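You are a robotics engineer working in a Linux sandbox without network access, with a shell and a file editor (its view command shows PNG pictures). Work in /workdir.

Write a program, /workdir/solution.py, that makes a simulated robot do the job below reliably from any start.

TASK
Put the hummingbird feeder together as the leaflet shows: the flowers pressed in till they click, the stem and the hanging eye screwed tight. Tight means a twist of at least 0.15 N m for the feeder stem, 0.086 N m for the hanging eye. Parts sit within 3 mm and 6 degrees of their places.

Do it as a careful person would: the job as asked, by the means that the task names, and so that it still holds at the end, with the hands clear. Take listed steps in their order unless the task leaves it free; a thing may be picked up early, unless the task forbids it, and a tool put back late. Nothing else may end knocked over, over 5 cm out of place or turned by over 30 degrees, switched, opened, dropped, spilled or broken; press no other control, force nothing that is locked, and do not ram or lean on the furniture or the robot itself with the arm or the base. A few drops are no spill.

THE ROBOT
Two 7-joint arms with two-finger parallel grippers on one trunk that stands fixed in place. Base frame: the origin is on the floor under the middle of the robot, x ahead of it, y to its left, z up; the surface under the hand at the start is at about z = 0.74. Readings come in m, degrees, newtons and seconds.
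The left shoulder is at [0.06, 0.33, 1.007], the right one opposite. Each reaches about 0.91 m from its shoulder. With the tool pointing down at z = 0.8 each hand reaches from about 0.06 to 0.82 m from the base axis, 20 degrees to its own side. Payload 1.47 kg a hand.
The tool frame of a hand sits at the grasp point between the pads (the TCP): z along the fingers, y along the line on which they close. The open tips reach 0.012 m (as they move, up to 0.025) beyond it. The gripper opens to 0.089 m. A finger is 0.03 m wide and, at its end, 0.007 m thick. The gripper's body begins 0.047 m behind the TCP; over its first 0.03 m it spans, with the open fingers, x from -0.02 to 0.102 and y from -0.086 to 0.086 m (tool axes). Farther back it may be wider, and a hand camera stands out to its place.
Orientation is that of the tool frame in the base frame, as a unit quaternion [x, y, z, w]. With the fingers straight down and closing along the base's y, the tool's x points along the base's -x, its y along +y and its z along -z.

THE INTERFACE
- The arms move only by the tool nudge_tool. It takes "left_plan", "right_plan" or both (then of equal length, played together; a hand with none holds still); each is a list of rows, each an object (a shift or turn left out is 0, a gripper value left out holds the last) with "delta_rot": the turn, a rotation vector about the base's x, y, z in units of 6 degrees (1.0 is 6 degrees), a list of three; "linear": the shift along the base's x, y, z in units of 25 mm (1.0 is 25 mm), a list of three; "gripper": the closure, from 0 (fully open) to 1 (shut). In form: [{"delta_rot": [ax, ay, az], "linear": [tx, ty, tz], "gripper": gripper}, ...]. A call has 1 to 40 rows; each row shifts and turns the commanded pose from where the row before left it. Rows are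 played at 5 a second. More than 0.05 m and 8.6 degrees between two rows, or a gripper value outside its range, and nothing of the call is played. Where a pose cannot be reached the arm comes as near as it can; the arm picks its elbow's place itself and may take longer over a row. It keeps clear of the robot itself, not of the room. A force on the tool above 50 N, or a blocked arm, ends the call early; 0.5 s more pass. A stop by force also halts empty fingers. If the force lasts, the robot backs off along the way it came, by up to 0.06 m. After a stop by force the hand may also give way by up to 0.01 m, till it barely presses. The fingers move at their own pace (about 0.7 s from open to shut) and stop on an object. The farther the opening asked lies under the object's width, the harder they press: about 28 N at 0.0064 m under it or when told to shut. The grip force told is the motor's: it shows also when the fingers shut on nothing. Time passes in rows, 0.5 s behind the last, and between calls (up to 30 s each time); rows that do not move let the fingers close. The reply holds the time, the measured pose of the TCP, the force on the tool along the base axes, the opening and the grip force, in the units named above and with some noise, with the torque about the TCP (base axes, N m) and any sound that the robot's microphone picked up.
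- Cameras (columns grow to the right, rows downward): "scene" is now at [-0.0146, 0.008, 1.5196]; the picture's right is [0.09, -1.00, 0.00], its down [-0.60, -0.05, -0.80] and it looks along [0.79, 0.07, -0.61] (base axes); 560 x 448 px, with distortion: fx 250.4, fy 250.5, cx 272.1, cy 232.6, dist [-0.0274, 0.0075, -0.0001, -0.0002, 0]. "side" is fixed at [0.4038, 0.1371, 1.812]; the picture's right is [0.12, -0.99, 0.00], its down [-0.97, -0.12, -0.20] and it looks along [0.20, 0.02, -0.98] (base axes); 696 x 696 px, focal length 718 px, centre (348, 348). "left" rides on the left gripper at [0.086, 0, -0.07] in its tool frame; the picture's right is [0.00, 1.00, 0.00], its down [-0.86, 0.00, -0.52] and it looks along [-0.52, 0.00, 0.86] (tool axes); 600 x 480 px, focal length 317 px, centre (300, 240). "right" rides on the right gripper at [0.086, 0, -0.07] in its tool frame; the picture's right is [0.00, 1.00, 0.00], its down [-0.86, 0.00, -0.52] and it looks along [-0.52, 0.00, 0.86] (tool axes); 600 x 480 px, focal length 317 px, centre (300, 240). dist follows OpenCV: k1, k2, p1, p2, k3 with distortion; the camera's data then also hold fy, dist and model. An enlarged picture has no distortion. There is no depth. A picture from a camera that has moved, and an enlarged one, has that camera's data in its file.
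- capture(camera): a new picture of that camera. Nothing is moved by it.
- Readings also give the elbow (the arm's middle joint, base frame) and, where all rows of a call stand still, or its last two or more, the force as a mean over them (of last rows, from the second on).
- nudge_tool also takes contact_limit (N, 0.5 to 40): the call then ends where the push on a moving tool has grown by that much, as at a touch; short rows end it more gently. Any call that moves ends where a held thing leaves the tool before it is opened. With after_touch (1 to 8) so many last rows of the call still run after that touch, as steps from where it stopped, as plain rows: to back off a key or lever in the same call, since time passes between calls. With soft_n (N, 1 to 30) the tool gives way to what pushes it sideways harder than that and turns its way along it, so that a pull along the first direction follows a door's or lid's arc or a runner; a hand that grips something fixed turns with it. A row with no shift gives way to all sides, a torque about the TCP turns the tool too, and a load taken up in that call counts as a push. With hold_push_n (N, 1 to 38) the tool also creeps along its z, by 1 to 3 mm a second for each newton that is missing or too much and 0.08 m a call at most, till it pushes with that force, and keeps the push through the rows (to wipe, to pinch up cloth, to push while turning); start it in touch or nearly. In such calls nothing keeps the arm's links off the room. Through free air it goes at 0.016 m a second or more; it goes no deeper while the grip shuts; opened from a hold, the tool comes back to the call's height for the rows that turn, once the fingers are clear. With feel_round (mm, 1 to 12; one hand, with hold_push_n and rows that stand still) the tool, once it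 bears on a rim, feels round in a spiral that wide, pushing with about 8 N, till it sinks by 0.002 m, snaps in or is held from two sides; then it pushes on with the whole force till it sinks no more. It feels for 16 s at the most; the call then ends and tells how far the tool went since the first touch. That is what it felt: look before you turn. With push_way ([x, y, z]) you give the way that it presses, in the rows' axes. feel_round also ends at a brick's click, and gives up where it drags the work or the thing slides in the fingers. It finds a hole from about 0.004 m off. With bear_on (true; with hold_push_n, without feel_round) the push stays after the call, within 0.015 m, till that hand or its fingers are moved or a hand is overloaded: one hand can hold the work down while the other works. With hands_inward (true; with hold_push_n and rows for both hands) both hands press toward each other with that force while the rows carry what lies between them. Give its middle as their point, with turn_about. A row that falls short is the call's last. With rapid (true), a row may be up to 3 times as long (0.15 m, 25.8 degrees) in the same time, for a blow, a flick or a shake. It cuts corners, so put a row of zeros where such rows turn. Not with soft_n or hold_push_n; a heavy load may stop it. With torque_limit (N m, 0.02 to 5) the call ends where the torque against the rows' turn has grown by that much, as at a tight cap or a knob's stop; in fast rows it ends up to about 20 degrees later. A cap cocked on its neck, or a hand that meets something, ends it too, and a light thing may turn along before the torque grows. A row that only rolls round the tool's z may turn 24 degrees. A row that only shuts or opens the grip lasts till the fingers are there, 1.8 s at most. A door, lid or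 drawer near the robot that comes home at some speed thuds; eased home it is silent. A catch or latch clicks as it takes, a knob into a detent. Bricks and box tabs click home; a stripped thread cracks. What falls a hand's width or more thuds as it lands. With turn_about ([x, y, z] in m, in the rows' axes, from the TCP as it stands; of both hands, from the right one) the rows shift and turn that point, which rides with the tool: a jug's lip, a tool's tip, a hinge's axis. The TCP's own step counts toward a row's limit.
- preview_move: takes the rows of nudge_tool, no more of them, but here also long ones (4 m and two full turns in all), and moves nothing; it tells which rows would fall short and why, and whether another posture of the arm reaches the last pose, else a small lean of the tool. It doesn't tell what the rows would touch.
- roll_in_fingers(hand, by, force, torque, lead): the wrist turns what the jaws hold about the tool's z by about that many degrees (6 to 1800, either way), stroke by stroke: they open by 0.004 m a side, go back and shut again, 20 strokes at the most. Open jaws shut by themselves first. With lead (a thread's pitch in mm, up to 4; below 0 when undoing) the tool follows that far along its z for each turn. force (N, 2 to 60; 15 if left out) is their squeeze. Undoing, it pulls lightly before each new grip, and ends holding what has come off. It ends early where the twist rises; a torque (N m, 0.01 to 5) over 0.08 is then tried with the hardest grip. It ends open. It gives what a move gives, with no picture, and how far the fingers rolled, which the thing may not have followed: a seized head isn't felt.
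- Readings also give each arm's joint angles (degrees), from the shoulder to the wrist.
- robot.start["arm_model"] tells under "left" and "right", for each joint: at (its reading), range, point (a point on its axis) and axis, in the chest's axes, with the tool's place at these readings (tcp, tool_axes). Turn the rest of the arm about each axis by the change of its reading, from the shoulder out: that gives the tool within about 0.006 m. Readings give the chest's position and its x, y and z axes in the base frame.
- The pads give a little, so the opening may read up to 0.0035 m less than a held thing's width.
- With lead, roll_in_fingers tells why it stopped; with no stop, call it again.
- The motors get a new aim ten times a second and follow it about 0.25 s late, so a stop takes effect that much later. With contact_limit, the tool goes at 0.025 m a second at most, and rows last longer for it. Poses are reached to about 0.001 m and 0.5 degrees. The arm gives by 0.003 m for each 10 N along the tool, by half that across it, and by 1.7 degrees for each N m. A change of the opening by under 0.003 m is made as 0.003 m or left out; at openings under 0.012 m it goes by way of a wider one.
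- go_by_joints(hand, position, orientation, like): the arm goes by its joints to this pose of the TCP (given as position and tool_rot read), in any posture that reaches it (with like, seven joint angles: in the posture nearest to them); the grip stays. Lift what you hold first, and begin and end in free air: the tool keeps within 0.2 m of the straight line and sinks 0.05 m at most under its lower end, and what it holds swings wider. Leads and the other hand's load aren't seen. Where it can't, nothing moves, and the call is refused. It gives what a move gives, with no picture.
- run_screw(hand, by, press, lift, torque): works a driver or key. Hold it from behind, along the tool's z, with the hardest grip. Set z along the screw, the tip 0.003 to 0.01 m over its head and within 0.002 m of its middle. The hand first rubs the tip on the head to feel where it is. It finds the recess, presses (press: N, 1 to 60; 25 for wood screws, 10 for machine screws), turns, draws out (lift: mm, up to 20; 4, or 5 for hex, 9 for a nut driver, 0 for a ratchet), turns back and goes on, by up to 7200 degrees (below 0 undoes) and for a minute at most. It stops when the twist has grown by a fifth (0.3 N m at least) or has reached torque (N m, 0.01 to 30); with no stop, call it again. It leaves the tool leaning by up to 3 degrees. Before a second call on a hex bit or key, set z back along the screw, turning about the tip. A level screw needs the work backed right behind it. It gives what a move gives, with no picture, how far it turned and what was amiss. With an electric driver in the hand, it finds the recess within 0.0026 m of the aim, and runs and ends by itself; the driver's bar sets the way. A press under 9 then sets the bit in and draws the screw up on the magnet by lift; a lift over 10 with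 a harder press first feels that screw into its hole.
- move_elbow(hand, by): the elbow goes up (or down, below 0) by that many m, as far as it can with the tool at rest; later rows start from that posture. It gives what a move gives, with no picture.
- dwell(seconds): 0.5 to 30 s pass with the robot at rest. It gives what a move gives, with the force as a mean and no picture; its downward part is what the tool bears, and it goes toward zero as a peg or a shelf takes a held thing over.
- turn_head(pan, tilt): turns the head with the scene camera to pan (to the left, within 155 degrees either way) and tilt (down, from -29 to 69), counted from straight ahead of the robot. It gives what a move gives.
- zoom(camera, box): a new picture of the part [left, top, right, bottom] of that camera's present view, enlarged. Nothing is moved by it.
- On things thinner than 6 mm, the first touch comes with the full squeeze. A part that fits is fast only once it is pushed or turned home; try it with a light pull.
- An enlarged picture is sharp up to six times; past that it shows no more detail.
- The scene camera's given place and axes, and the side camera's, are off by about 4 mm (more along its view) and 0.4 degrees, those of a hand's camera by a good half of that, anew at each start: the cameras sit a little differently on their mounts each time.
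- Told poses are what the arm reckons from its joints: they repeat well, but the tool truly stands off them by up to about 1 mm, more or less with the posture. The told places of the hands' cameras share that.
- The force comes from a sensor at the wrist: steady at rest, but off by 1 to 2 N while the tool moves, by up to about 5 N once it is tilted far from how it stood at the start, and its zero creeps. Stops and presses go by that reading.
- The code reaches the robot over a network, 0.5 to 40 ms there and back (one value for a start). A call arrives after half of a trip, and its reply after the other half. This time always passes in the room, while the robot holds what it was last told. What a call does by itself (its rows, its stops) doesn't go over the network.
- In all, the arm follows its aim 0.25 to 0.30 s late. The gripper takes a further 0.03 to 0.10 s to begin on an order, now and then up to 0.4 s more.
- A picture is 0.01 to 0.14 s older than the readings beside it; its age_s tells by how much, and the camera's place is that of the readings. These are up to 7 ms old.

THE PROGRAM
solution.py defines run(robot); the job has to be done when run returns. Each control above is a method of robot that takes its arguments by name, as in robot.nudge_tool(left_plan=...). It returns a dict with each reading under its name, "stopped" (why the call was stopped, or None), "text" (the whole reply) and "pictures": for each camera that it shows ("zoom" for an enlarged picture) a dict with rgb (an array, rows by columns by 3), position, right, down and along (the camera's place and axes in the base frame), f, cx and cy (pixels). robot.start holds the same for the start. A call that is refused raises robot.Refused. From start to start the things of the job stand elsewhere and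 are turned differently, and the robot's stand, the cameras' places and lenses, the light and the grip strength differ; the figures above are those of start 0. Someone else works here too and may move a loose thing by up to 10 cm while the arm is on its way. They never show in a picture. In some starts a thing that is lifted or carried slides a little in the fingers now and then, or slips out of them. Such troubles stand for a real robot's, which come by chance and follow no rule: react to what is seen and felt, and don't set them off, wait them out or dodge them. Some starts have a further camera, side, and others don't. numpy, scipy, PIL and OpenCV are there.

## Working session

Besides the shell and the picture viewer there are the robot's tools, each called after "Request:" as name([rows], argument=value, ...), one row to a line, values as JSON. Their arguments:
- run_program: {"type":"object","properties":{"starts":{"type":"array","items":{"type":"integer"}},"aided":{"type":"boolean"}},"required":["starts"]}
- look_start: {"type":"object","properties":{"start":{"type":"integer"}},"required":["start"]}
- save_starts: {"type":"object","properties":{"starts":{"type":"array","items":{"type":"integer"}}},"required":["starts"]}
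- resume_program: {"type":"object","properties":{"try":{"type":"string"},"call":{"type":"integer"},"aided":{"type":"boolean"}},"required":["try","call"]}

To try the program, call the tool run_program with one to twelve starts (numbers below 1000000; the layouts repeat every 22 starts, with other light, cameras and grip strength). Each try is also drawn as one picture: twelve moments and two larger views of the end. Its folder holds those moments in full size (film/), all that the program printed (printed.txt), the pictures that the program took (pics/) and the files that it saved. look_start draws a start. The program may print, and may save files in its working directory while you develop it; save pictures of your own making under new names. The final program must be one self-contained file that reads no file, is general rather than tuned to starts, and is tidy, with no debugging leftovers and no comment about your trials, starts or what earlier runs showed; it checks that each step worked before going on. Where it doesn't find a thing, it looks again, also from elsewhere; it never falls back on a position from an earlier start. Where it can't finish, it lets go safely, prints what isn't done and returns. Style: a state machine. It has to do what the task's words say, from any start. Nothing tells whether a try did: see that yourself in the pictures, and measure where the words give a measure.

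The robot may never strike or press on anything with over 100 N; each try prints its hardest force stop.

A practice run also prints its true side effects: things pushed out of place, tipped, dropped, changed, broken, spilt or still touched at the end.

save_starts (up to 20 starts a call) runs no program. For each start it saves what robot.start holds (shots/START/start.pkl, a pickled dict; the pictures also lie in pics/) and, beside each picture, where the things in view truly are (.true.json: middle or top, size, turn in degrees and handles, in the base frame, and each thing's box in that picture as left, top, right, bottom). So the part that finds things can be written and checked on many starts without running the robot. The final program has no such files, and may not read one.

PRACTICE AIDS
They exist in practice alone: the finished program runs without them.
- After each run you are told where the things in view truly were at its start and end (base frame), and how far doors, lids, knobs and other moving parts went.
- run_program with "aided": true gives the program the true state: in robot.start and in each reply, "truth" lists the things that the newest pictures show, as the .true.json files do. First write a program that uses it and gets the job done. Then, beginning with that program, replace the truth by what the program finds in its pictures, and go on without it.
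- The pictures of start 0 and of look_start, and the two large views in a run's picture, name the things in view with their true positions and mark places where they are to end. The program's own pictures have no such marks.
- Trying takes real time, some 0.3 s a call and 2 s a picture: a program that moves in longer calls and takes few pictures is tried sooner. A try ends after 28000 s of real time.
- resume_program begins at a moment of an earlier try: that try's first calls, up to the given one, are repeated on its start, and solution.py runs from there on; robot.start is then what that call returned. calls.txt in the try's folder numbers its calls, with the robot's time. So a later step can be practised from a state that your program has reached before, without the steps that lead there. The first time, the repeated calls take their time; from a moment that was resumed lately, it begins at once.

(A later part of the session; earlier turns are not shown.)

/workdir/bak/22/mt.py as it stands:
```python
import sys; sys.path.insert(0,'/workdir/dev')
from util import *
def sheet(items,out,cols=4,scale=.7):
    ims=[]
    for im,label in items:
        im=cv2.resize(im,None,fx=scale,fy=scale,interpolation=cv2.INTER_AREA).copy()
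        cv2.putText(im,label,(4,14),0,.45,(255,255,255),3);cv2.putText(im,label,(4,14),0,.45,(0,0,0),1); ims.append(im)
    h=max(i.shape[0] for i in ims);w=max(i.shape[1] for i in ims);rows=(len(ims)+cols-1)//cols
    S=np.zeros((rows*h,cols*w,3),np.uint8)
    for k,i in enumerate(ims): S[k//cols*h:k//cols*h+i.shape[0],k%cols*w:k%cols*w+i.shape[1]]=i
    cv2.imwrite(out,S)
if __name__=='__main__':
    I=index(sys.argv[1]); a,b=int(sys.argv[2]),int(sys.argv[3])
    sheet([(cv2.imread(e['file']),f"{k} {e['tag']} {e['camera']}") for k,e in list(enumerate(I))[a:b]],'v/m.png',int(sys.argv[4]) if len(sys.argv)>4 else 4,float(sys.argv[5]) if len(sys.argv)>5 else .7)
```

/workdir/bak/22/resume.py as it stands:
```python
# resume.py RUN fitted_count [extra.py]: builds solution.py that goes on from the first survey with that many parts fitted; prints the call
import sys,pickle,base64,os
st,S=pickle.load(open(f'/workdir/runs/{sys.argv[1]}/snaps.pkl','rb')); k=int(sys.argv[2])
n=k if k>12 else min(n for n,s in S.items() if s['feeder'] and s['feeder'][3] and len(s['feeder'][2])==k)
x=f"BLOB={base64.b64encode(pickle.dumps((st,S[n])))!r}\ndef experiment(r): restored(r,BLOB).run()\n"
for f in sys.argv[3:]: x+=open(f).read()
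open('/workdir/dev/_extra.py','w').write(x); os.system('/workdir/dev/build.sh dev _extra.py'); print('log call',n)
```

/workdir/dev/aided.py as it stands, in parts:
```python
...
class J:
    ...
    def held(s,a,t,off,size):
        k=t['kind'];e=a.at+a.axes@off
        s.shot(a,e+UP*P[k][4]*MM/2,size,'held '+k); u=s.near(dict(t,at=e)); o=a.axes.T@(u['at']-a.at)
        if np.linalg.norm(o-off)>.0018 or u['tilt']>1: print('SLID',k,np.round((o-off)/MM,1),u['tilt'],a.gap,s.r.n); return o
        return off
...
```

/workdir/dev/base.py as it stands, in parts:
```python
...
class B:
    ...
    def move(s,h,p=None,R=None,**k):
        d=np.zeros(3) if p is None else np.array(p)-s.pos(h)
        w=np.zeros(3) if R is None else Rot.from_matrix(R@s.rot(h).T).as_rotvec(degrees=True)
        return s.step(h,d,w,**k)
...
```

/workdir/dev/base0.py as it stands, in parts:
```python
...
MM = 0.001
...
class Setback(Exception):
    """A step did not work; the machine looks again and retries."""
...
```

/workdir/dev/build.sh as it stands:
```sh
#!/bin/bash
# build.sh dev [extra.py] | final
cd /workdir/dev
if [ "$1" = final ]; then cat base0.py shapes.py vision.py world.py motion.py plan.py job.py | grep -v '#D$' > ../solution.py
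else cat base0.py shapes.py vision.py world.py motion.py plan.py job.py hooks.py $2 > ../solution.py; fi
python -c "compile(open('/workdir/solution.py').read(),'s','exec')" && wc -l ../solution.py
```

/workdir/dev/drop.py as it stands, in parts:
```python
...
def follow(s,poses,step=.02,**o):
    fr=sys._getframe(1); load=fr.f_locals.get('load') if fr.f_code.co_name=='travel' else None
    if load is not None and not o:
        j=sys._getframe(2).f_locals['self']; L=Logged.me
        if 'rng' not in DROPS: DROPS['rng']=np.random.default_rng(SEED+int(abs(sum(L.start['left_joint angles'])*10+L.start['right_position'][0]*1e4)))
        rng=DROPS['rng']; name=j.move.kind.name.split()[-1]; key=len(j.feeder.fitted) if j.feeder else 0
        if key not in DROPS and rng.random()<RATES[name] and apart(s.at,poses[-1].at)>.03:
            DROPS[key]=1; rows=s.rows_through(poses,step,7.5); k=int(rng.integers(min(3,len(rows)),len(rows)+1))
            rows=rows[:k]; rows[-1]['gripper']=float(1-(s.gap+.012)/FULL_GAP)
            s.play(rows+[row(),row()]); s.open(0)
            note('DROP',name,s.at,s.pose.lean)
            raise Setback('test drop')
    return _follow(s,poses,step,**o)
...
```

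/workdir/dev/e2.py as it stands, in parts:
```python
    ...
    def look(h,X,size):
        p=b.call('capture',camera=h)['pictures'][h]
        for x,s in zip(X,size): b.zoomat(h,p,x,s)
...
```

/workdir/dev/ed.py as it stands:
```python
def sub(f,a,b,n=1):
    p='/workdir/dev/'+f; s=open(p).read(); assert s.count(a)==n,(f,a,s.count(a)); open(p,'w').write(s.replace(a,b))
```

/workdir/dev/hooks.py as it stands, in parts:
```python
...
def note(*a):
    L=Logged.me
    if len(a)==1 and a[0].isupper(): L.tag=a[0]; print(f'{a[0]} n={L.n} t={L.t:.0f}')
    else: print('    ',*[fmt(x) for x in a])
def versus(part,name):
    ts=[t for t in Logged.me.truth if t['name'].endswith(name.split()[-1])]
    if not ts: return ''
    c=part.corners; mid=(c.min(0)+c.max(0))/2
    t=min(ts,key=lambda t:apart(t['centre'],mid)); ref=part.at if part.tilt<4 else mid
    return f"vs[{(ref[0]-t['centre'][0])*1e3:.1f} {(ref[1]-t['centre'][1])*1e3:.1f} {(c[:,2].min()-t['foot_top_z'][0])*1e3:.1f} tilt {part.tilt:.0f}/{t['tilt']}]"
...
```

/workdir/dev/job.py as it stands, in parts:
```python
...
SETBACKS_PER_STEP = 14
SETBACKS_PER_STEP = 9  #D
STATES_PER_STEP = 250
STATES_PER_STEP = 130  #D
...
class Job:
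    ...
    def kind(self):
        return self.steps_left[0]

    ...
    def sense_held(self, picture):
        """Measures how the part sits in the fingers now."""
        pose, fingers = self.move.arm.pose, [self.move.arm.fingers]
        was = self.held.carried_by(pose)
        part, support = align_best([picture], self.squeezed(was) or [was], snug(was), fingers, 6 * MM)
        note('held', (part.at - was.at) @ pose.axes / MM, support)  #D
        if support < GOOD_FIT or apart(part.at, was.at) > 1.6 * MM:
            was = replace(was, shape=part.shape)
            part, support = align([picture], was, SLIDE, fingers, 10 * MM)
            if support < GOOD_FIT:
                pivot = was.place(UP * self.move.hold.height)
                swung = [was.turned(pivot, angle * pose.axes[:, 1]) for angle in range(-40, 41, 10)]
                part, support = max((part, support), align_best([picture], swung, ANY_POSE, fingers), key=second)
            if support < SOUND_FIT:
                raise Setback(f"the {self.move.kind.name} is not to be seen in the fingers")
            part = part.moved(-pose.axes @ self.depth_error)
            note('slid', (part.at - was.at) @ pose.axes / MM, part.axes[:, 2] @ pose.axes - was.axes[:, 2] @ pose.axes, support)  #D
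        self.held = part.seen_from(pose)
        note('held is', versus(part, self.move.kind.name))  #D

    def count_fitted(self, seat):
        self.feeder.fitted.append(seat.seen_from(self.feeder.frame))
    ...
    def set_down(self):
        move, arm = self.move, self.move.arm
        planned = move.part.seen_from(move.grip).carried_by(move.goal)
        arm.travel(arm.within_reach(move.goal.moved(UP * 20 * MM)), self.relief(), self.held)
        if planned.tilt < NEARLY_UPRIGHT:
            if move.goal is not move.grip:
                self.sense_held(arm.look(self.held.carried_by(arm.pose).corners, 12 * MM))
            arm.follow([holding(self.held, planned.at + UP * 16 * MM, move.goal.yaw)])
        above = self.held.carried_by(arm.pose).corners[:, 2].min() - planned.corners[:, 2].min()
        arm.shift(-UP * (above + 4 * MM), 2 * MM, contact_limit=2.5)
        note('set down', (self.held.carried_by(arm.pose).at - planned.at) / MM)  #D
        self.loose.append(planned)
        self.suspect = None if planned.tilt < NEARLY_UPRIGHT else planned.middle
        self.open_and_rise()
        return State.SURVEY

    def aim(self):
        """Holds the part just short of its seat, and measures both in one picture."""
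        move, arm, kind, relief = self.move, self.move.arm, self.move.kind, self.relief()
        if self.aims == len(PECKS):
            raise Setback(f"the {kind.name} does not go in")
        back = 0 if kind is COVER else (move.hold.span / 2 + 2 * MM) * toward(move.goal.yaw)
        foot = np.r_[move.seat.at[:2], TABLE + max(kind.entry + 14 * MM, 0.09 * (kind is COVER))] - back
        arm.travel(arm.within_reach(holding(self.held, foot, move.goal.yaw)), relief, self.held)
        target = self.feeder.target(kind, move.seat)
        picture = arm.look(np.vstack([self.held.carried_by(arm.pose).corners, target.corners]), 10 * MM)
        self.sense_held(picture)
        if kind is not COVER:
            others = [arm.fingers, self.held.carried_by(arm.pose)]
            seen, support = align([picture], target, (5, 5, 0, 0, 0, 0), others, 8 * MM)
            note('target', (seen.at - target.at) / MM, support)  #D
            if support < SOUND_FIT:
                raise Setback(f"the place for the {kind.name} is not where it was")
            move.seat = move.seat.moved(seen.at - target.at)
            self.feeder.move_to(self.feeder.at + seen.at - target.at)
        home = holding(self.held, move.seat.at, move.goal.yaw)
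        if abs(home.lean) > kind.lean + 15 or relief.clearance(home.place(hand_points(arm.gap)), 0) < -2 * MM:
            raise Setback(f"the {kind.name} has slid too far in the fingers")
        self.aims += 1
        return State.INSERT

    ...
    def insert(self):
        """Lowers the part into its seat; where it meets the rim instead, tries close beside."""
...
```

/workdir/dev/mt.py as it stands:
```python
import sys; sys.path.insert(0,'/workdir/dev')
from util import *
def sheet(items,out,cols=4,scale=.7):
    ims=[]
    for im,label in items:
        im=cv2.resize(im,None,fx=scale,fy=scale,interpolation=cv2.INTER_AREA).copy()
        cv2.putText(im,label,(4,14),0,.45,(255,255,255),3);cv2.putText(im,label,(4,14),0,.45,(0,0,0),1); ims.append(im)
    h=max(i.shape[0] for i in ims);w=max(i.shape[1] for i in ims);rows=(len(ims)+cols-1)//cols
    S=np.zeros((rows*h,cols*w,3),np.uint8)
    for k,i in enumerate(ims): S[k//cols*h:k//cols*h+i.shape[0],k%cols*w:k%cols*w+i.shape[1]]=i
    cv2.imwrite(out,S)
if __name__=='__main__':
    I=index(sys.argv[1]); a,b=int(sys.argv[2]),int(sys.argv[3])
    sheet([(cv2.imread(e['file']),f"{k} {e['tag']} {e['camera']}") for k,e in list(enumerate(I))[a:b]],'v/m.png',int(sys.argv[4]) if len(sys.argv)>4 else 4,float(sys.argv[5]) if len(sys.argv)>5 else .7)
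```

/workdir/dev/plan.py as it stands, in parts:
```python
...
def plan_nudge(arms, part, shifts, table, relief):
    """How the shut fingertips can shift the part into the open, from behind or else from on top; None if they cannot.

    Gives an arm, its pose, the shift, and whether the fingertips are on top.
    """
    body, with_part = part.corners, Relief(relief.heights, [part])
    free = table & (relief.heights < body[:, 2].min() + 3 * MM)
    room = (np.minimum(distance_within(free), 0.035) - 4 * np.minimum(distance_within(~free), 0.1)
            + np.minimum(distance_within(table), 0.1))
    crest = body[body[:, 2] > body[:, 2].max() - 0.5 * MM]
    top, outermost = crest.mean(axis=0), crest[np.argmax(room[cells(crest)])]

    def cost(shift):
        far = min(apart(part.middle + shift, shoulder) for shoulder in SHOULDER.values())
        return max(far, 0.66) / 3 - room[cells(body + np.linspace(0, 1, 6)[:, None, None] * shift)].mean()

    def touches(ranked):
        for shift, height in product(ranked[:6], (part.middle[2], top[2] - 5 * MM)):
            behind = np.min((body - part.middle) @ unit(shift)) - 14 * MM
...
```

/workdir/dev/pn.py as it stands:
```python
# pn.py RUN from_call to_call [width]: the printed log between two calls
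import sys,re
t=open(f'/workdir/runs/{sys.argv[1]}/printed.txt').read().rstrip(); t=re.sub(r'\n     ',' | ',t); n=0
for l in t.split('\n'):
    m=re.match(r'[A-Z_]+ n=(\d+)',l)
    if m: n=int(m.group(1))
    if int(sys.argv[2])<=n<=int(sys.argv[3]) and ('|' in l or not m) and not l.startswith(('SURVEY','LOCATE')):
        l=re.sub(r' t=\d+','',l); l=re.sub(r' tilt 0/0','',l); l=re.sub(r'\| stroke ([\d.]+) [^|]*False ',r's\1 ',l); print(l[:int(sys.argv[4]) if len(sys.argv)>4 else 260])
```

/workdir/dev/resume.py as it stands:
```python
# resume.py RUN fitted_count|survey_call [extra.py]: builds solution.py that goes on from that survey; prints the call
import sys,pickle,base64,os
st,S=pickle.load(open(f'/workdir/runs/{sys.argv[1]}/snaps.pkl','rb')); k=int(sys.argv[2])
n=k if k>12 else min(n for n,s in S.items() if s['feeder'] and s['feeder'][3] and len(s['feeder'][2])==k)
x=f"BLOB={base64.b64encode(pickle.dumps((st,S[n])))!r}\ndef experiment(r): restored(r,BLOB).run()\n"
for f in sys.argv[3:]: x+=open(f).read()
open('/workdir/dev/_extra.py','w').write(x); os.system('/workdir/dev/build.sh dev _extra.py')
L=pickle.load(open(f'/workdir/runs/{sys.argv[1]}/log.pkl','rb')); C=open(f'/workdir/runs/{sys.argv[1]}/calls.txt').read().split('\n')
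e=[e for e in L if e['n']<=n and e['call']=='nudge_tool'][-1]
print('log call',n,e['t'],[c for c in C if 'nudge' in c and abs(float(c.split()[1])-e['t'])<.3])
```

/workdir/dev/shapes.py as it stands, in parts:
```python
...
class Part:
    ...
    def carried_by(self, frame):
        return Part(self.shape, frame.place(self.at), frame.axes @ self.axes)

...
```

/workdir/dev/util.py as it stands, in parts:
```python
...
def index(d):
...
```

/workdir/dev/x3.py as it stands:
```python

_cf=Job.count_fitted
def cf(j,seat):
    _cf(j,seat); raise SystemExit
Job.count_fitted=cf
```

```bash
cd /workdir; python dev/pn.py 036_start45 0 400 260 | head -30; python dev/resume.py 034_start47 645 dev/x3.py
```

```text
STUDY n=5 | study [0.6718 0.0766 0.7520] 0.304 ([0.6380 0.0622 0.7689] 57.9 104.4 vs[-3.1 -3.6 -6.1 tilt 58/108])
SEARCH n=9 | stock 4 0.863 ([0.6143 0.0784 0.7520])
STUDY n=11 | study [0.6143 0.0784 0.7520] 0.675 ([0.6371 0.0882 0.7930] 108.3 -92.4 vs[-1.0 -2.0 2.3 tilt 108/108])
CHOOSE n=15 | move flower left <[0.6361 0.0641 0.8093] y-92 l0> <[0.5305 0.0446 0.7713] y90 l59> False 49.0
APPROACH n=16 | look [0.78 -1.59 0.00] 0.650 vs[-0.1 -3.6 2.3 tilt 108/108]
GRIP n=19 | gap 0.030 [27.90] [-0.6000 -0.1000 0.9000] | gripped [-24.26 -0.72 17.33] 0.622 vs[0.2 -3.2 1.7 tilt 108/107] | bias [-0.17 0.02 0.26]
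SET_DOWN n=26 | set down [-1.05 1.45 1.02]
STUDY n=36 | study [0.5300 0.0550 0.7490] 0.785 ([0.5307 0.0482 0.7420] 49.9 91.2 vs[0.7 3.0 10.7 tilt 50/50])
CHOOSE n=41 | move flower left <[0.5304 0.0623 0.7653] y-89 l0> <[0.5259 0.0431 0.7658] y-32 l-1> False 49.0
APPROACH n=42 | look [0.65 -1.23 0.00] 0.746 vs[1.4 1.7 10.7 tilt 50/50]
GRIP n=45 | gap 0.030 [28.30] [-0.70 0.10 0.60] | gripped [14.21 -0.47 23.22] 0.685 vs[0.1 1.8 10.7 tilt 50/50] | bias [0.82 -0.06 -0.94]
SET_DOWN n=51 | set down [0.29 0.59 -0.63]
STUDY n=60 | study [0.5300 0.0400 0.7490] 0.694 ([0.5377 0.0364 0.7424] 49.8 148.1 vs[-3.8 2.4 11.1 tilt 50/50])
CHOOSE n=65 | move flower left <[0.5110 0.0529 0.7704] y-32 l36> <[0.6672 0.2199 0.8160] y-70 l-14> True 0.000
APPROACH n=66 | look [-0.59 1.01 0.00] 0.867 vs[-4.4 3.4 11.1 tilt 50/50]
GRIP n=69 | gap 0.030 [27.50] [-1.60 1.30 -0.70] | gripped [8.78 -0.10 40.49] 0.717 vs[-4.4 2.6 11.1 tilt 50/50] | bias [0.18 -0.00 -0.21]
AIM n=80 | held [1.75 -0.12 -0.43] 0.851 | slid [1.18 -0.13 0.32] [-0.004 0.002 0.001] 0.845 | held is vs[0.9 -1.5 -0.4 tilt 1/1] | target [1.36 -1.22 -0.00] 0.902
INSERT n=83 | down [0.000 0.000 0.000] -2.9 [-0.60 -0.10 1.10] True None
PRESS n=90 | press 18 True [1.40 0.10 19.10] [0.6673 0.2192 0.8158]
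CHECK n=95 | feeder [0.6518 0.1662 0.7400] 15.3 vs[0.8 -0.8 -0.0] | check [1.54 0.54 -1.31] 0.754
1801 ../solution.py
log call 645 925.6 ['644 925.6 s nudge_tool']
```

```bash
cd /workdir; python dev/resume.py 034_start47 645 dev/x3.py
```

```text
1801 ../solution.py
log call 645 925.6 ['644 925.6 s nudge_tool']
```

Request:
resume_program(try="034_start47", call=644, aided=true)

```text
start 47: the program ran to its end; ended at 1140 s after 133 calls; force stops 0; side effects: none; picture: runs/037_start47/film.png
truly, at the start (base frame, m): feeder basin middle [0.7, 0.166, 0.778], turned -82.0 degrees; feeder cover middle [0.643, 0.418, 0.755], turned -79.0 degrees; ant moat middle [0.782, -0.103, 0.753], turned -119.0 degrees; moat seal middle [0.762, -0.171, 0.744], turned -114.0 degrees; feeder flower middle [0.604, 0.019, 0.757], turned -94.0 degrees; feeder flower middle [0.6, -0.044, 0.757], turned -94.0 degrees; feeder flower middle [0.596, -0.108, 0.757], turned -94.0 degrees; feeder flower middle [0.668, 0.015, 0.757], turned -94.0 degrees; feeder flower middle [0.664, -0.048, 0.757], turned -94.0 degrees; feeder flower middle [0.66, -0.112, 0.757], turned -94.0 degrees; feeder stem middle [0.78, 0.005, 0.791], turned -97.0 degrees; hanging eye middle [0.764, -0.238, 0.764], turned -69.0 degrees; flower block middle [0.632, -0.046, 0.749], turned -94.0 degrees
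truly, at the end (base frame, m): feeder basin middle [0.657, 0.281, 0.778], turned -109.0 degrees; feeder cover middle [0.656, 0.281, 0.789], turned -133.0 degrees; ant moat middle [0.657, 0.281, 0.876], turned -26.0 degrees; moat seal middle [0.656, 0.282, 0.89], turned 94.0 degrees; feeder flower middle [0.711, 0.268, 0.785], turned -89.0 degrees; feeder flower middle [0.639, 0.334, 0.785], turned -98.0 degrees; feeder flower middle [0.602, 0.293, 0.785], turned -40.0 degrees; feeder flower middle [0.694, 0.322, 0.785], turned -104.0 degrees; feeder flower middle [0.673, 0.227, 0.785], turned -151.0 degrees; feeder flower middle [0.618, 0.239, 0.785], turned -149.0 degrees; feeder stem middle [0.657, 0.281, 0.855], turned -32.0 degrees; hanging eye middle [0.764, -0.238, 0.764], turned -69.0 degrees; flower block middle [0.632, -0.046, 0.749], turned -94.0 degrees; feeder leaflet middle [1.014, 0.121, 0.873], turned -82.0 degrees
```

```bash
cd /workdir; d=$(ls runs | tail -1); echo $d; python dev/pn.py $d 0 400 240 | head -20; python dev/resume.py 034_start51 678 dev/x3.py
```

```text
037_start47
STUDY n=7 | study [0.6277 -0.1459 0.7435] 0.655 ([0.6267 -0.1453 0.7409] 3.0 -110.6 )
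Setback in NUDGE: there is no way to take the seal
STUDY n=20 | study [0.6266 -0.1454 0.7444] 0.667 ([0.6271 -0.1451 0.7414] 3.9 -111.9 )
Setback in NUDGE: there is no way to take the seal
STUDY n=32 | study [0.6270 -0.1453 0.7449] 0.647 ([0.6267 -0.1452 0.7409] 4.4 -104.1 )
Setback in NUDGE: there is no way to take the seal
STUDY n=44 | study [0.6266 -0.1455 0.7444] 0.696 ([0.6271 -0.1453 0.7415] 3.6 -115.3 )
Setback in NUDGE: there is no way to take the seal
STUDY n=56 | study [0.6270 -0.1455 0.7450] 0.759 ([0.6266 -0.1453 0.7404] 0.621 -96.7 )
NUDGE n=60 | nudge right <[0.6223 -0.1611 0.7722] y78 l-8> [-0.000 -0.050 0.000] True | nudged [-1.81 -46.02 -5.98] [-2.40 4.60 6.20]
STUDY n=69 | study [0.6255 -0.1729 0.7439] 0.685 ([0.6286 -0.1519 0.7415] 0.911 -158.7 vs[0.6 0.1 1.3 tilt 1/180])
CHOOSE n=74 | move seal right <[0.6292 -0.1671 0.7677] y92 l64> <[0.5177 -0.1013 0.7665] y-35 l64> False 0.862
APPROACH n=75 | look [-0.37 -0.46 -0.00] 0.921 vs[0.2 -0.3 1.3 tilt 1/180]
GRIP n=78 | gap 0.018 [7.70] [-1.20 1.10 3.30] | gripped [-17.00 0.10 25.83] 0.532 vs[0.1 0.1 1.3 tilt 1/179] | bias [-2.08 0.01 1.61]
SET_DOWN n=92 | held [-0.21 -0.02 -0.43] 0.663 | held is vs[-0.4 0.9 1.6 tilt 1/179] | set down [-0.2434 0.4096 0.7536]
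CHOOSE n=104 | move seal left <[0.5310 -0.1117 0.7670] y-103 l0> <[0.6564 0.2799 0.9130] y-65 l0> True 0.000
APPROACH n=105 | look [0.01 1.61 0.00] 0.901 vs[1.0 0.9 0.0 tilt 0/180]
GRIP n=108 | gap 0.018 [7.30] [-0.30 -0.40 0.20] | gripped [-0.76 -0.85 27.39] 0.753 vs[0.5 1.0 -0.0 tilt 0/179] | bias [1.81 -0.01 -1.97]
AIM n=122 | held [0.26 0.32 0.00] 0.707 | held is vs[-0.4 0.8 -0.1 tilt 0/179] | target [0.42 1.24 0.00] 0.759
INSERT n=125 | down [0.000 0.000 0.000] 17.8 [-0.30 -0.40 0.30] True None | down [0.000 0.000 0.000] 0.602 [-0.8000 0.2000 0.8000] True None
1801 ../solution.py
log call 678 976.5 ['677 976.5 s nudge_tool']
```

```bash
cd /workdir; python - <<'E'
import sys; sys.path.insert(0,'dev')
from ed import sub
sub('plan.py','body[:, 2].max() - 0.5 * MM]\n    top, outermost','body[:, 2].max() - 1.5 * MM]\n    top, outermost')
from mt import *
ims=[]
for e in index('runs/037_start47'):
    if e['tag'] in('APPROACH','CHECK') and e['n']>70:
        im=cv2.imread(e['file']); ims.append(((255*(im/255.)**.5).astype(np.uint8),f"{e['n']} {e['tag']}"))
sheet(ims,'v/m.png',4,.6)
E
ls pics start0/pics
```

```text
pics:

start0/pics:
000_left.json
000_left.png
000_right.json
000_right.png
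000_scene.json
000_scene.png
000_side.json
000_side.png
```

View /workdir/v/m.png

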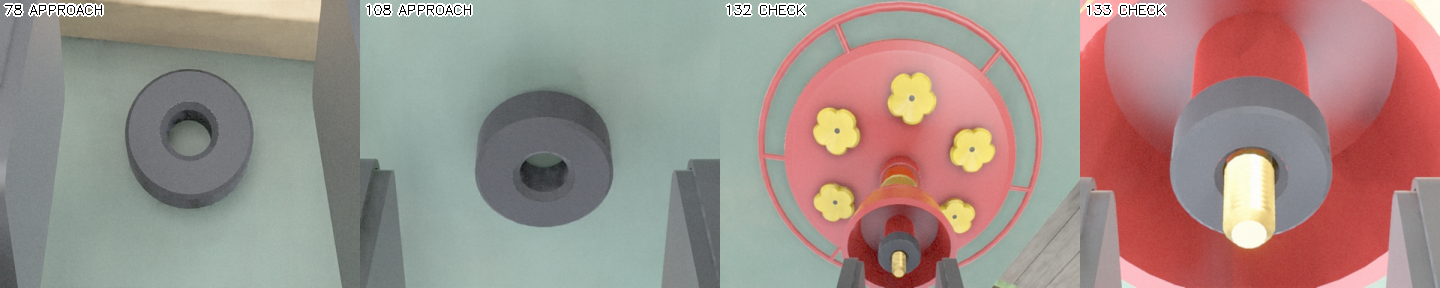

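```bash
cd /workdir; python dev/resume.py 034_start51 678 dev/x3.py
```

```text
1801 ../solution.py
log call 678 976.5 ['677 976.5 s nudge_tool']
```

Request:
resume_program(try="034_start51", call=677, aided=true)

```text
start 51: the program ran to its end; ended at 1204 s after 154 calls; force stops 0; side effects: none; picture: runs/038_start51/film.png
truly, at the start (base frame, m): feeder basin middle [0.689, 0.142, 0.778], turned -80.0 degrees; feeder cover middle [0.765, 0.401, 0.755], turned -113.0 degrees; ant moat middle [0.804, -0.074, 0.753], turned -65.0 degrees; moat seal middle [0.739, -0.148, 0.744], turned -61.0 degrees; feeder flower middle [0.606, -0.035, 0.757], turned -116.0 degrees; feeder flower middle [0.577, -0.092, 0.757], turned -116.0 degrees; feeder flower middle [0.549, -0.15, 0.757], turned -116.0 degrees; feeder flower middle [0.663, -0.064, 0.757], turned -116.0 degrees; feeder flower middle [0.634, -0.121, 0.757], turned -116.0 degrees; feeder flower middle [0.606, -0.178, 0.757], turned -116.0 degrees; feeder stem middle [0.865, 0.067, 0.791], turned -111.0 degrees; hanging eye middle [0.897, -0.142, 0.764], turned -107.0 degrees; flower block middle [0.606, -0.107, 0.749], turned -116.0 degrees
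truly, at the end (base frame, m): feeder basin middle [0.641, 0.167, 0.778], turned -149.0 degrees; feeder cover middle [0.64, 0.167, 0.789], turned 73.0 degrees; ant moat middle [0.641, 0.167, 0.876], turned -59.0 degrees; moat seal middle [0.641, 0.167, 0.89], turned -47.0 degrees; feeder flower middle [0.656, 0.221, 0.785], turned -165.0 degrees; feeder flower middle [0.678, 0.127, 0.785], turned 141.0 degrees; feeder flower middle [0.585, 0.155, 0.785], turned 57.0 degrees; feeder flower middle [0.601, 0.208, 0.785], turned -61.0 degrees; feeder flower middle [0.694, 0.18, 0.785], turned -94.0 degrees; feeder flower middle [0.624, 0.114, 0.785], turned -142.0 degrees; feeder stem middle [0.641, 0.167, 0.855], turned -110.0 degrees; hanging eye middle [0.641, 0.167, 0.918], turned -133.0 degrees; flower block middle [0.606, -0.106, 0.749], turned -117.0 degrees; feeder leaflet middle [1.04, 0.138, 0.873], turned -86.0 degrees
```

```bash
cd /workdir; d=$(ls runs | tail -1); echo $d; python dev/pn.py $d 0 400 240 | head -24; python dev/resume.py 034_start49 54 dev/x3.py
```

```text
038_start51
STUDY n=5 | study [0.7943 -0.0629 0.7520] 0.702 ([0.8012 -0.0857 0.7533] 102.4 102.8 vs[-0.9 -1.8 9.7 tilt 102/104])
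NUDGE n=10 | nudge right <[0.8248 -0.0558 0.7749] y20 l32> [-0.063 -0.017 0.000] False | nudged [-62.33 -17.28 1.12] [0.50 0.00 0.00]
STUDY n=18 | study [0.7587 -0.0738 0.7483] 0.649 ([0.7653 -0.0990 0.7532] 102.2 131.7 vs[1.3 -1.5 9.7 tilt 102/104])
CHOOSE n=23 | move hanging eye right <[0.7413 -0.0720 0.7690] y-48 l40> <[0.5265 0.0332 0.7792] y156 l-48> False 14.0
APPROACH n=32 | look [-0.07 0.39 -0.00] 0.741 vs[1.3 -1.1 9.7 tilt 102/104]
GRIP n=35 | gap 0.034 [25.10] [0.60 0.60 0.20] | gripped [17.12 -0.39 34.39] 0.696 vs[1.2 -1.4 9.8 tilt 103/104] | bias [-0.20 -0.02 0.23]
SET_DOWN n=49 | set down [0.91 0.22 1.99]
STUDY n=58 | study [0.5450 0.0250 0.7654] 0.716 ([0.5399 0.0282 0.7417] 0.471 -77.2 vs[0.9 0.2 1.6])
CHOOSE n=62 | move hanging eye left <[0.5400 0.0280 0.7870] y-108 l0> <[0.6392 0.1685 0.9392] y74 l0> True 0.000
APPROACH n=63 | look [-0.26 0.37 -0.00] 0.901 vs[0.7 0.6 1.6]
GRIP n=66 | gap 0.006 [24.40] [0.10 0.30 0.00] | gripped [0.29 0.41 45.60] 0.783 vs[-0.3 -0.1 1.7] | bias [-2.36 0.03 2.53]
AIM n=77 | held [0.79 0.54 0.00] 0.682 | held is vs[1.4 0.4 1.4 tilt 1/0] | target [1.61 -0.88 0.00] 0.607
INSERT n=80 | down [0.000 0.000 0.000] 1.723 [0.00 1.20 -0.20] True None
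SCREW n=87 | axis [1.26 1.17 -2.05] 0.482 0.065 s180.2 s360.3 s540.6 s720.4 s900.0 s1079.9 | stroke 1083.8 [0.6406 0.1675 0.9388] 0.006 [0.000 0.100 0.000] [-0.090 -0.030 -0.020] True | twists (0.000 0.050 0.060 0.100 0.090 0.110 0.130 0.13
CHECK n=152 | feeder [0.6405 0.1679 0.7400] 11.2 vs[-0.5 0.9 -0.0] | check [0.82 -0.68 0.69] 0.620
1801 ../solution.py
log call 54 75.7 ['54 75.7 s nudge_tool']
```

Request:
resume_program(try="034_start49", call=54, aided=true)

```text
start 49: the program ran to its end; ended at 238 s after 114 calls; force stops 0; side effects: none; picture: runs/039_start49/film.png
truly, at the start (base frame, m): feeder basin middle [0.721, 0.145, 0.778], turned -97.0 degrees; feeder cover middle [0.663, 0.421, 0.755], turned -123.0 degrees; ant moat middle [0.819, -0.018, 0.753], turned -59.0 degrees; moat seal middle [0.736, -0.105, 0.744], turned -120.0 degrees; feeder flower middle [0.606, -0.025, 0.757], turned -99.0 degrees; feeder flower middle [0.596, -0.088, 0.757], turned -99.0 degrees; feeder flower middle [0.587, -0.152, 0.757], turned -99.0 degrees; feeder flower middle [0.669, -0.035, 0.757], turned -99.0 degrees; feeder flower middle [0.66, -0.098, 0.757], turned -99.0 degrees; feeder flower middle [0.65, -0.161, 0.757], turned -99.0 degrees; feeder stem middle [0.883, 0.075, 0.791], turned -103.0 degrees; hanging eye middle [0.715, -0.227, 0.764], turned -121.0 degrees; flower block middle [0.628, -0.093, 0.749], turned -99.0 degrees
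truly, at the end (base frame, m): feeder basin middle [0.72, 0.144, 0.778], turned -98.0 degrees; feeder cover middle [0.721, 0.144, 0.789], turned -83.0 degrees; ant moat middle [0.819, -0.018, 0.753], turned -59.0 degrees; moat seal middle [0.736, -0.105, 0.744], turned -120.0 degrees; feeder flower middle [0.606, -0.025, 0.757], turned -99.0 degrees; feeder flower middle [0.596, -0.088, 0.757], turned -99.0 degrees; feeder flower middle [0.587, -0.152, 0.757], turned -99.0 degrees; feeder flower middle [0.669, -0.035, 0.757], turned -99.0 degrees; feeder flower middle [0.66, -0.098, 0.757], turned -99.0 degrees; feeder flower middle [0.65, -0.161, 0.757], turned -99.0 degrees; feeder stem middle [0.883, 0.075, 0.791], turned -103.0 degrees; hanging eye middle [0.715, -0.227, 0.764], turned -121.0 degrees; flower block middle [0.628, -0.093, 0.749], turned -99.0 degrees; feeder leaflet middle [1.033, 0.095, 0.873], turned -91.0 degrees
```

```bash
cd /workdir; d=$(ls runs | tail -1); echo $d; python dev/pn.py $d 0 400 240 | head -24
```

```text
039_start49
STUDY n=7 | study [0.7378 0.2392 0.7549] 0.197 ([0.6831 0.2276 0.7526] 14.4 154.0 vs[-0.0 -1.3 -1.6 tilt 14/16])
STUDY n=12 | study [0.6188 0.2385 0.7520] 0.207 ([0.6858 0.2250 0.7639] 9.7 123.8 vs[3.9 -3.6 16.9 tilt 10/16])
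SEARCH n=16 | stock 10 0.836 ([0.6925 0.2082 0.7940])
STUDY n=18 | study [0.6925 0.2082 0.7940] 0.843 ([0.6827 0.2264 0.7732] 16.2 115.6 vs[0.5 -1.2 16.3 tilt 16/16])
CHOOSE n=22 | move cover left <[0.6779 0.2363 0.8112] y-64 l16> <[0.6651 0.3850 0.7796] y5 l-0> False 0.000
APPROACH n=23 | look [-0.56 -0.79 -0.00] 0.797 vs[-0.1 -2.0 16.3 tilt 16/16]
GRIP n=26 | gap 0.028 [28.10] [0.40 -0.10 0.10] | gripped [0.84 0.41 39.05] 0.673 vs[0.3 -2.3 16.3 tilt 16/16] | bias [-0.23 -0.04 0.26]
SET_DOWN n=40 | held [0.02 5.68 -0.01] 0.213
Setback in SET_DOWN: the cover is not to be seen in the fingers
SET_DOWN n=43 | set down [0.02 -0.52 9.74]
STUDY n=52 | study [0.6803 0.2294 0.7875] 0.865 ([0.6811 0.2255 0.7727] 15.9 115.1 vs[-1.0 -2.1 16.3 tilt 16/16])
CHOOSE n=57 | move cover left <[0.6765 0.2354 0.8107] y-65 l16> <[0.6650 0.3850 0.7796] y5 l0> False 0.000
APPROACH n=58 | look [0.65 -0.04 -0.00] 0.847 vs[-0.3 -2.1 16.3 tilt 16/16]
GRIP n=61 | gap 0.028 [28.20] [0.20 0.10 0.00] | gripped [-0.68 0.69 40.17] 0.734 vs[-0.4 -1.9 16.0 tilt 16/16] | bias [0.006 -0.003 -0.025]
SET_DOWN n=71 | held [0.28 -0.34 0.00] 0.743 | held is vs[-0.1 0.1 0.8] | set down [0.7729 -0.5929 1.0287]
CHOOSE n=89 | move cover left <[0.6697 0.3824 0.7796] y5 l0> <[0.7206 0.1447 0.8136] y-16 l0> True 0.000
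APPROACH n=90 | look [-5.07 1.92 0.00] 0.806 vs[-0.4 0.3 -0.0]
GRIP n=93 | gap 0.028 [28.00] [0.40 0.30 -0.10] | gripped [-0.16 0.19 39.60] 0.736 vs[-0.7 0.5 -0.3] | bias [1.13 -0.04 -1.25]
AIM n=104 | held [0.96 0.02 0.00] 0.740 | held is vs[0.4 0.4 0.5]
INSERT n=107 | down [0.000 0.000 0.000] 0.004 [0.40 -0.10 0.30] True None
CHECK n=112 | feeder [0.7204 0.1443 0.7400] -23.0 vs[0.4 0.3 -0.0] | check [0.09 0.19 0.41] 0.939
```

```bash
cd /workdir; python - <<'E'
import sys; sys.path.insert(0,'dev')
from ed import sub
sub('job.py','''        """Measures how the part sits in the fingers now."""''','''        """Measures how the part sits in the fingers now, and tells whether it was seen there."""''')
sub('job.py','''                raise Setback(f"the {self.move.kind.name} is not to be seen in the fingers")
''','''                return False
''')
sub('job.py','''        note('held is', versus(part, self.move.kind.name))  #D
''','''        note('held is', versus(part, self.move.kind.name))  #D
        return True
''')
sub('job.py','''        self.sense_held(picture)
''','''        if not self.sense_held(picture):
            raise Setback(f"the {kind.name} is not to be seen in the fingers")
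''')
sub('job.py','''            if move.goal is not move.grip:
                self.sense_held(arm.look(self.held.carried_by(arm.pose).corners, 12 * MM))
''','''            self.sense_held(arm.look(self.held.carried_by(arm.pose).corners, 12 * MM))
''')
sub('drop.py','k=int(rng.integers(min(3,len(rows)),len(rows)+1))','k=int(rng.integers(min(3,len(rows)),min(len(rows),13)+1))')
sub('drop.py','SEED=3','SEED=4')
sub('job.py','SETBACKS_PER_STEP = 9  #D\n','')
E
sed -n '/def set_down/,/return State.SURVEY/p' dev/job.py; dev/build.sh dev drop.py; mkdir -p bak/40; cp dev/{base0,shapes,vision,world,motion,plan,job,hooks}.py bak/40/
```

```text
    def set_down(self):
        move, arm = self.move, self.move.arm
        planned = move.part.seen_from(move.grip).carried_by(move.goal)
        arm.travel(arm.within_reach(move.goal.moved(UP * 20 * MM)), self.relief(), self.held)
        if planned.tilt < NEARLY_UPRIGHT:
            self.sense_held(arm.look(self.held.carried_by(arm.pose).corners, 12 * MM))
            arm.follow([holding(self.held, planned.at + UP * 16 * MM, move.goal.yaw)])
        above = self.held.carried_by(arm.pose).corners[:, 2].min() - planned.corners[:, 2].min()
        arm.shift(-UP * (above + 4 * MM), 2 * MM, contact_limit=2.5)
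        note('set down', (self.held.carried_by(arm.pose).at - planned.at) / MM)  #D
        self.loose.append(planned)
        self.suspect = None if planned.tilt < NEARLY_UPRIGHT else planned.middle
        self.open_and_rise()
        return State.SURVEY
1822 ../solution.py
```

```bash
cd /workdir && ls && ls bak && wc -l dev/*.py solution.py && cat dev/build.sh && cat dev/drop.py
```

```text
bak
data
dev
mont.py
pics
runs
shots
show.py
solution.py
start0
t.py
v
22
25
28
34
40
     7 dev/_extra.py
   198 dev/aided.py
    71 dev/base.py
    58 dev/base0.py
    43 dev/cal1.py
    10 dev/collect.py
    28 dev/drop.py
    87 dev/dv.py
    24 dev/e1.py
    23 dev/e2.py
    39 dev/e3.py
    22 dev/e4.py
    19 dev/e5.py
    13 dev/e6.py
    25 dev/e7.py
     2 dev/ed.py
     5 dev/fv.py
    88 dev/hooks.py
   574 dev/job.py
    13 dev/lg.py
    17 dev/log.py
    48 dev/mc.py
   258 dev/motion.py
   179 dev/motion_old.py
    14 dev/mt.py
    54 dev/parts0.py
   237 dev/plan.py
     8 dev/pn.py
     5 dev/pr.py
     9 dev/ps.py
    10 dev/resume.py
    20 dev/rp.py
    25 dev/sb.py
   181 dev/shapes.py
    15 dev/t1.py
    12 dev/t10.py
    26 dev/t11.py
    25 dev/t12.py
     6 dev/t13.py
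    12 dev/t14.py
    12 dev/t15.py
    11 dev/t16.py
    10 dev/t17.py
     9 dev/t18.py
    11 dev/t19.py
    16 dev/t2.py
    11 dev/t20.py
     9 dev/t3.py
    24 dev/t4.py
    23 dev/t5.py
     9 dev/t6.py
     6 dev/t7.py
    28 dev/t8.py
    23 dev/t9.py
    60 dev/util.py
   164 dev/vision.py
   234 dev/world.py
    20 dev/x1.py
     8 dev/x2.py
     5 dev/x3.py
    13 dev/x4.py
     1 dev/x5.py
  1822 solution.py
  5039 total
#!/bin/bash
# build.sh dev [extra.py] | final
cd /workdir/dev
if [ "$1" = final ]; then cat base0.py shapes.py vision.py world.py motion.py plan.py job.py | grep -v '#D$' > ../solution.py
else cat base0.py shapes.py vision.py world.py motion.py plan.py job.py hooks.py $2 > ../solution.py; fi
python -c "compile(open('/workdir/solution.py').read(),'s','exec')" && wc -l ../solution.py

# practice only: lets parts go in mid carry, to test the recovery
RATES=dict(cover=.6,flower=.25,stem=.7,moat=.8,seal=.8,eye=.8)
DROPS={}
_follow=Arm.follow
def follow(s,poses,step=.02,**o):
    fr=sys._getframe(1); load=fr.f_locals.get('load') if fr.f_code.co_name=='travel' else None
    if load is not None and not o:
        j=sys._getframe(2).f_locals['self']; L=Logged.me
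        if 'rng' not in DROPS: DROPS['rng']=np.random.default_rng(SEED+int(abs(sum(L.start['left_joint angles'])*10+L.start['right_position'][0]*1e4)))
        rng=DROPS['rng']; name=j.move.kind.name.split()[-1]; key=len(j.feeder.fitted) if j.feeder else 0
        if key not in DROPS and rng.random()<RATES[name] and apart(s.at,poses[-1].at)>.03:
            DROPS[key]=1; rows=s.rows_through(poses,step,7.5); k=int(rng.integers(min(3,len(rows)),min(len(rows),13)+1))
            rows=rows[:k]; rows[-1]['gripper']=float(1-(s.gap+.012)/FULL_GAP)
            s.play(rows+[row(),row()]); s.open(0)
            note('DROP',name,s.at,s.pose.lean)
            raise Setback('test drop')
    return _follow(s,poses,step,**o)
Arm.follow=follow
_rec=Job.survey
def survey2(j):
    m=j.move; out=_rec(j); L=Logged.me
    if m and DROPS.get(len(j.feeder.fitted))==1:
        DROPS[len(j.feeder.fitted)]=2
        note('LANDED',[(t['centre'],t['tilt']) for t in L.truth if t['name'].endswith(m.kind.name.split()[-1]) and not (m.kind is FLOWER and t['tilt']<3 and round(t['centre'][2],3) in (.757,.785))],'feeder',j.feeder.at)
    return out
Job.survey=survey2
SEED=4
```

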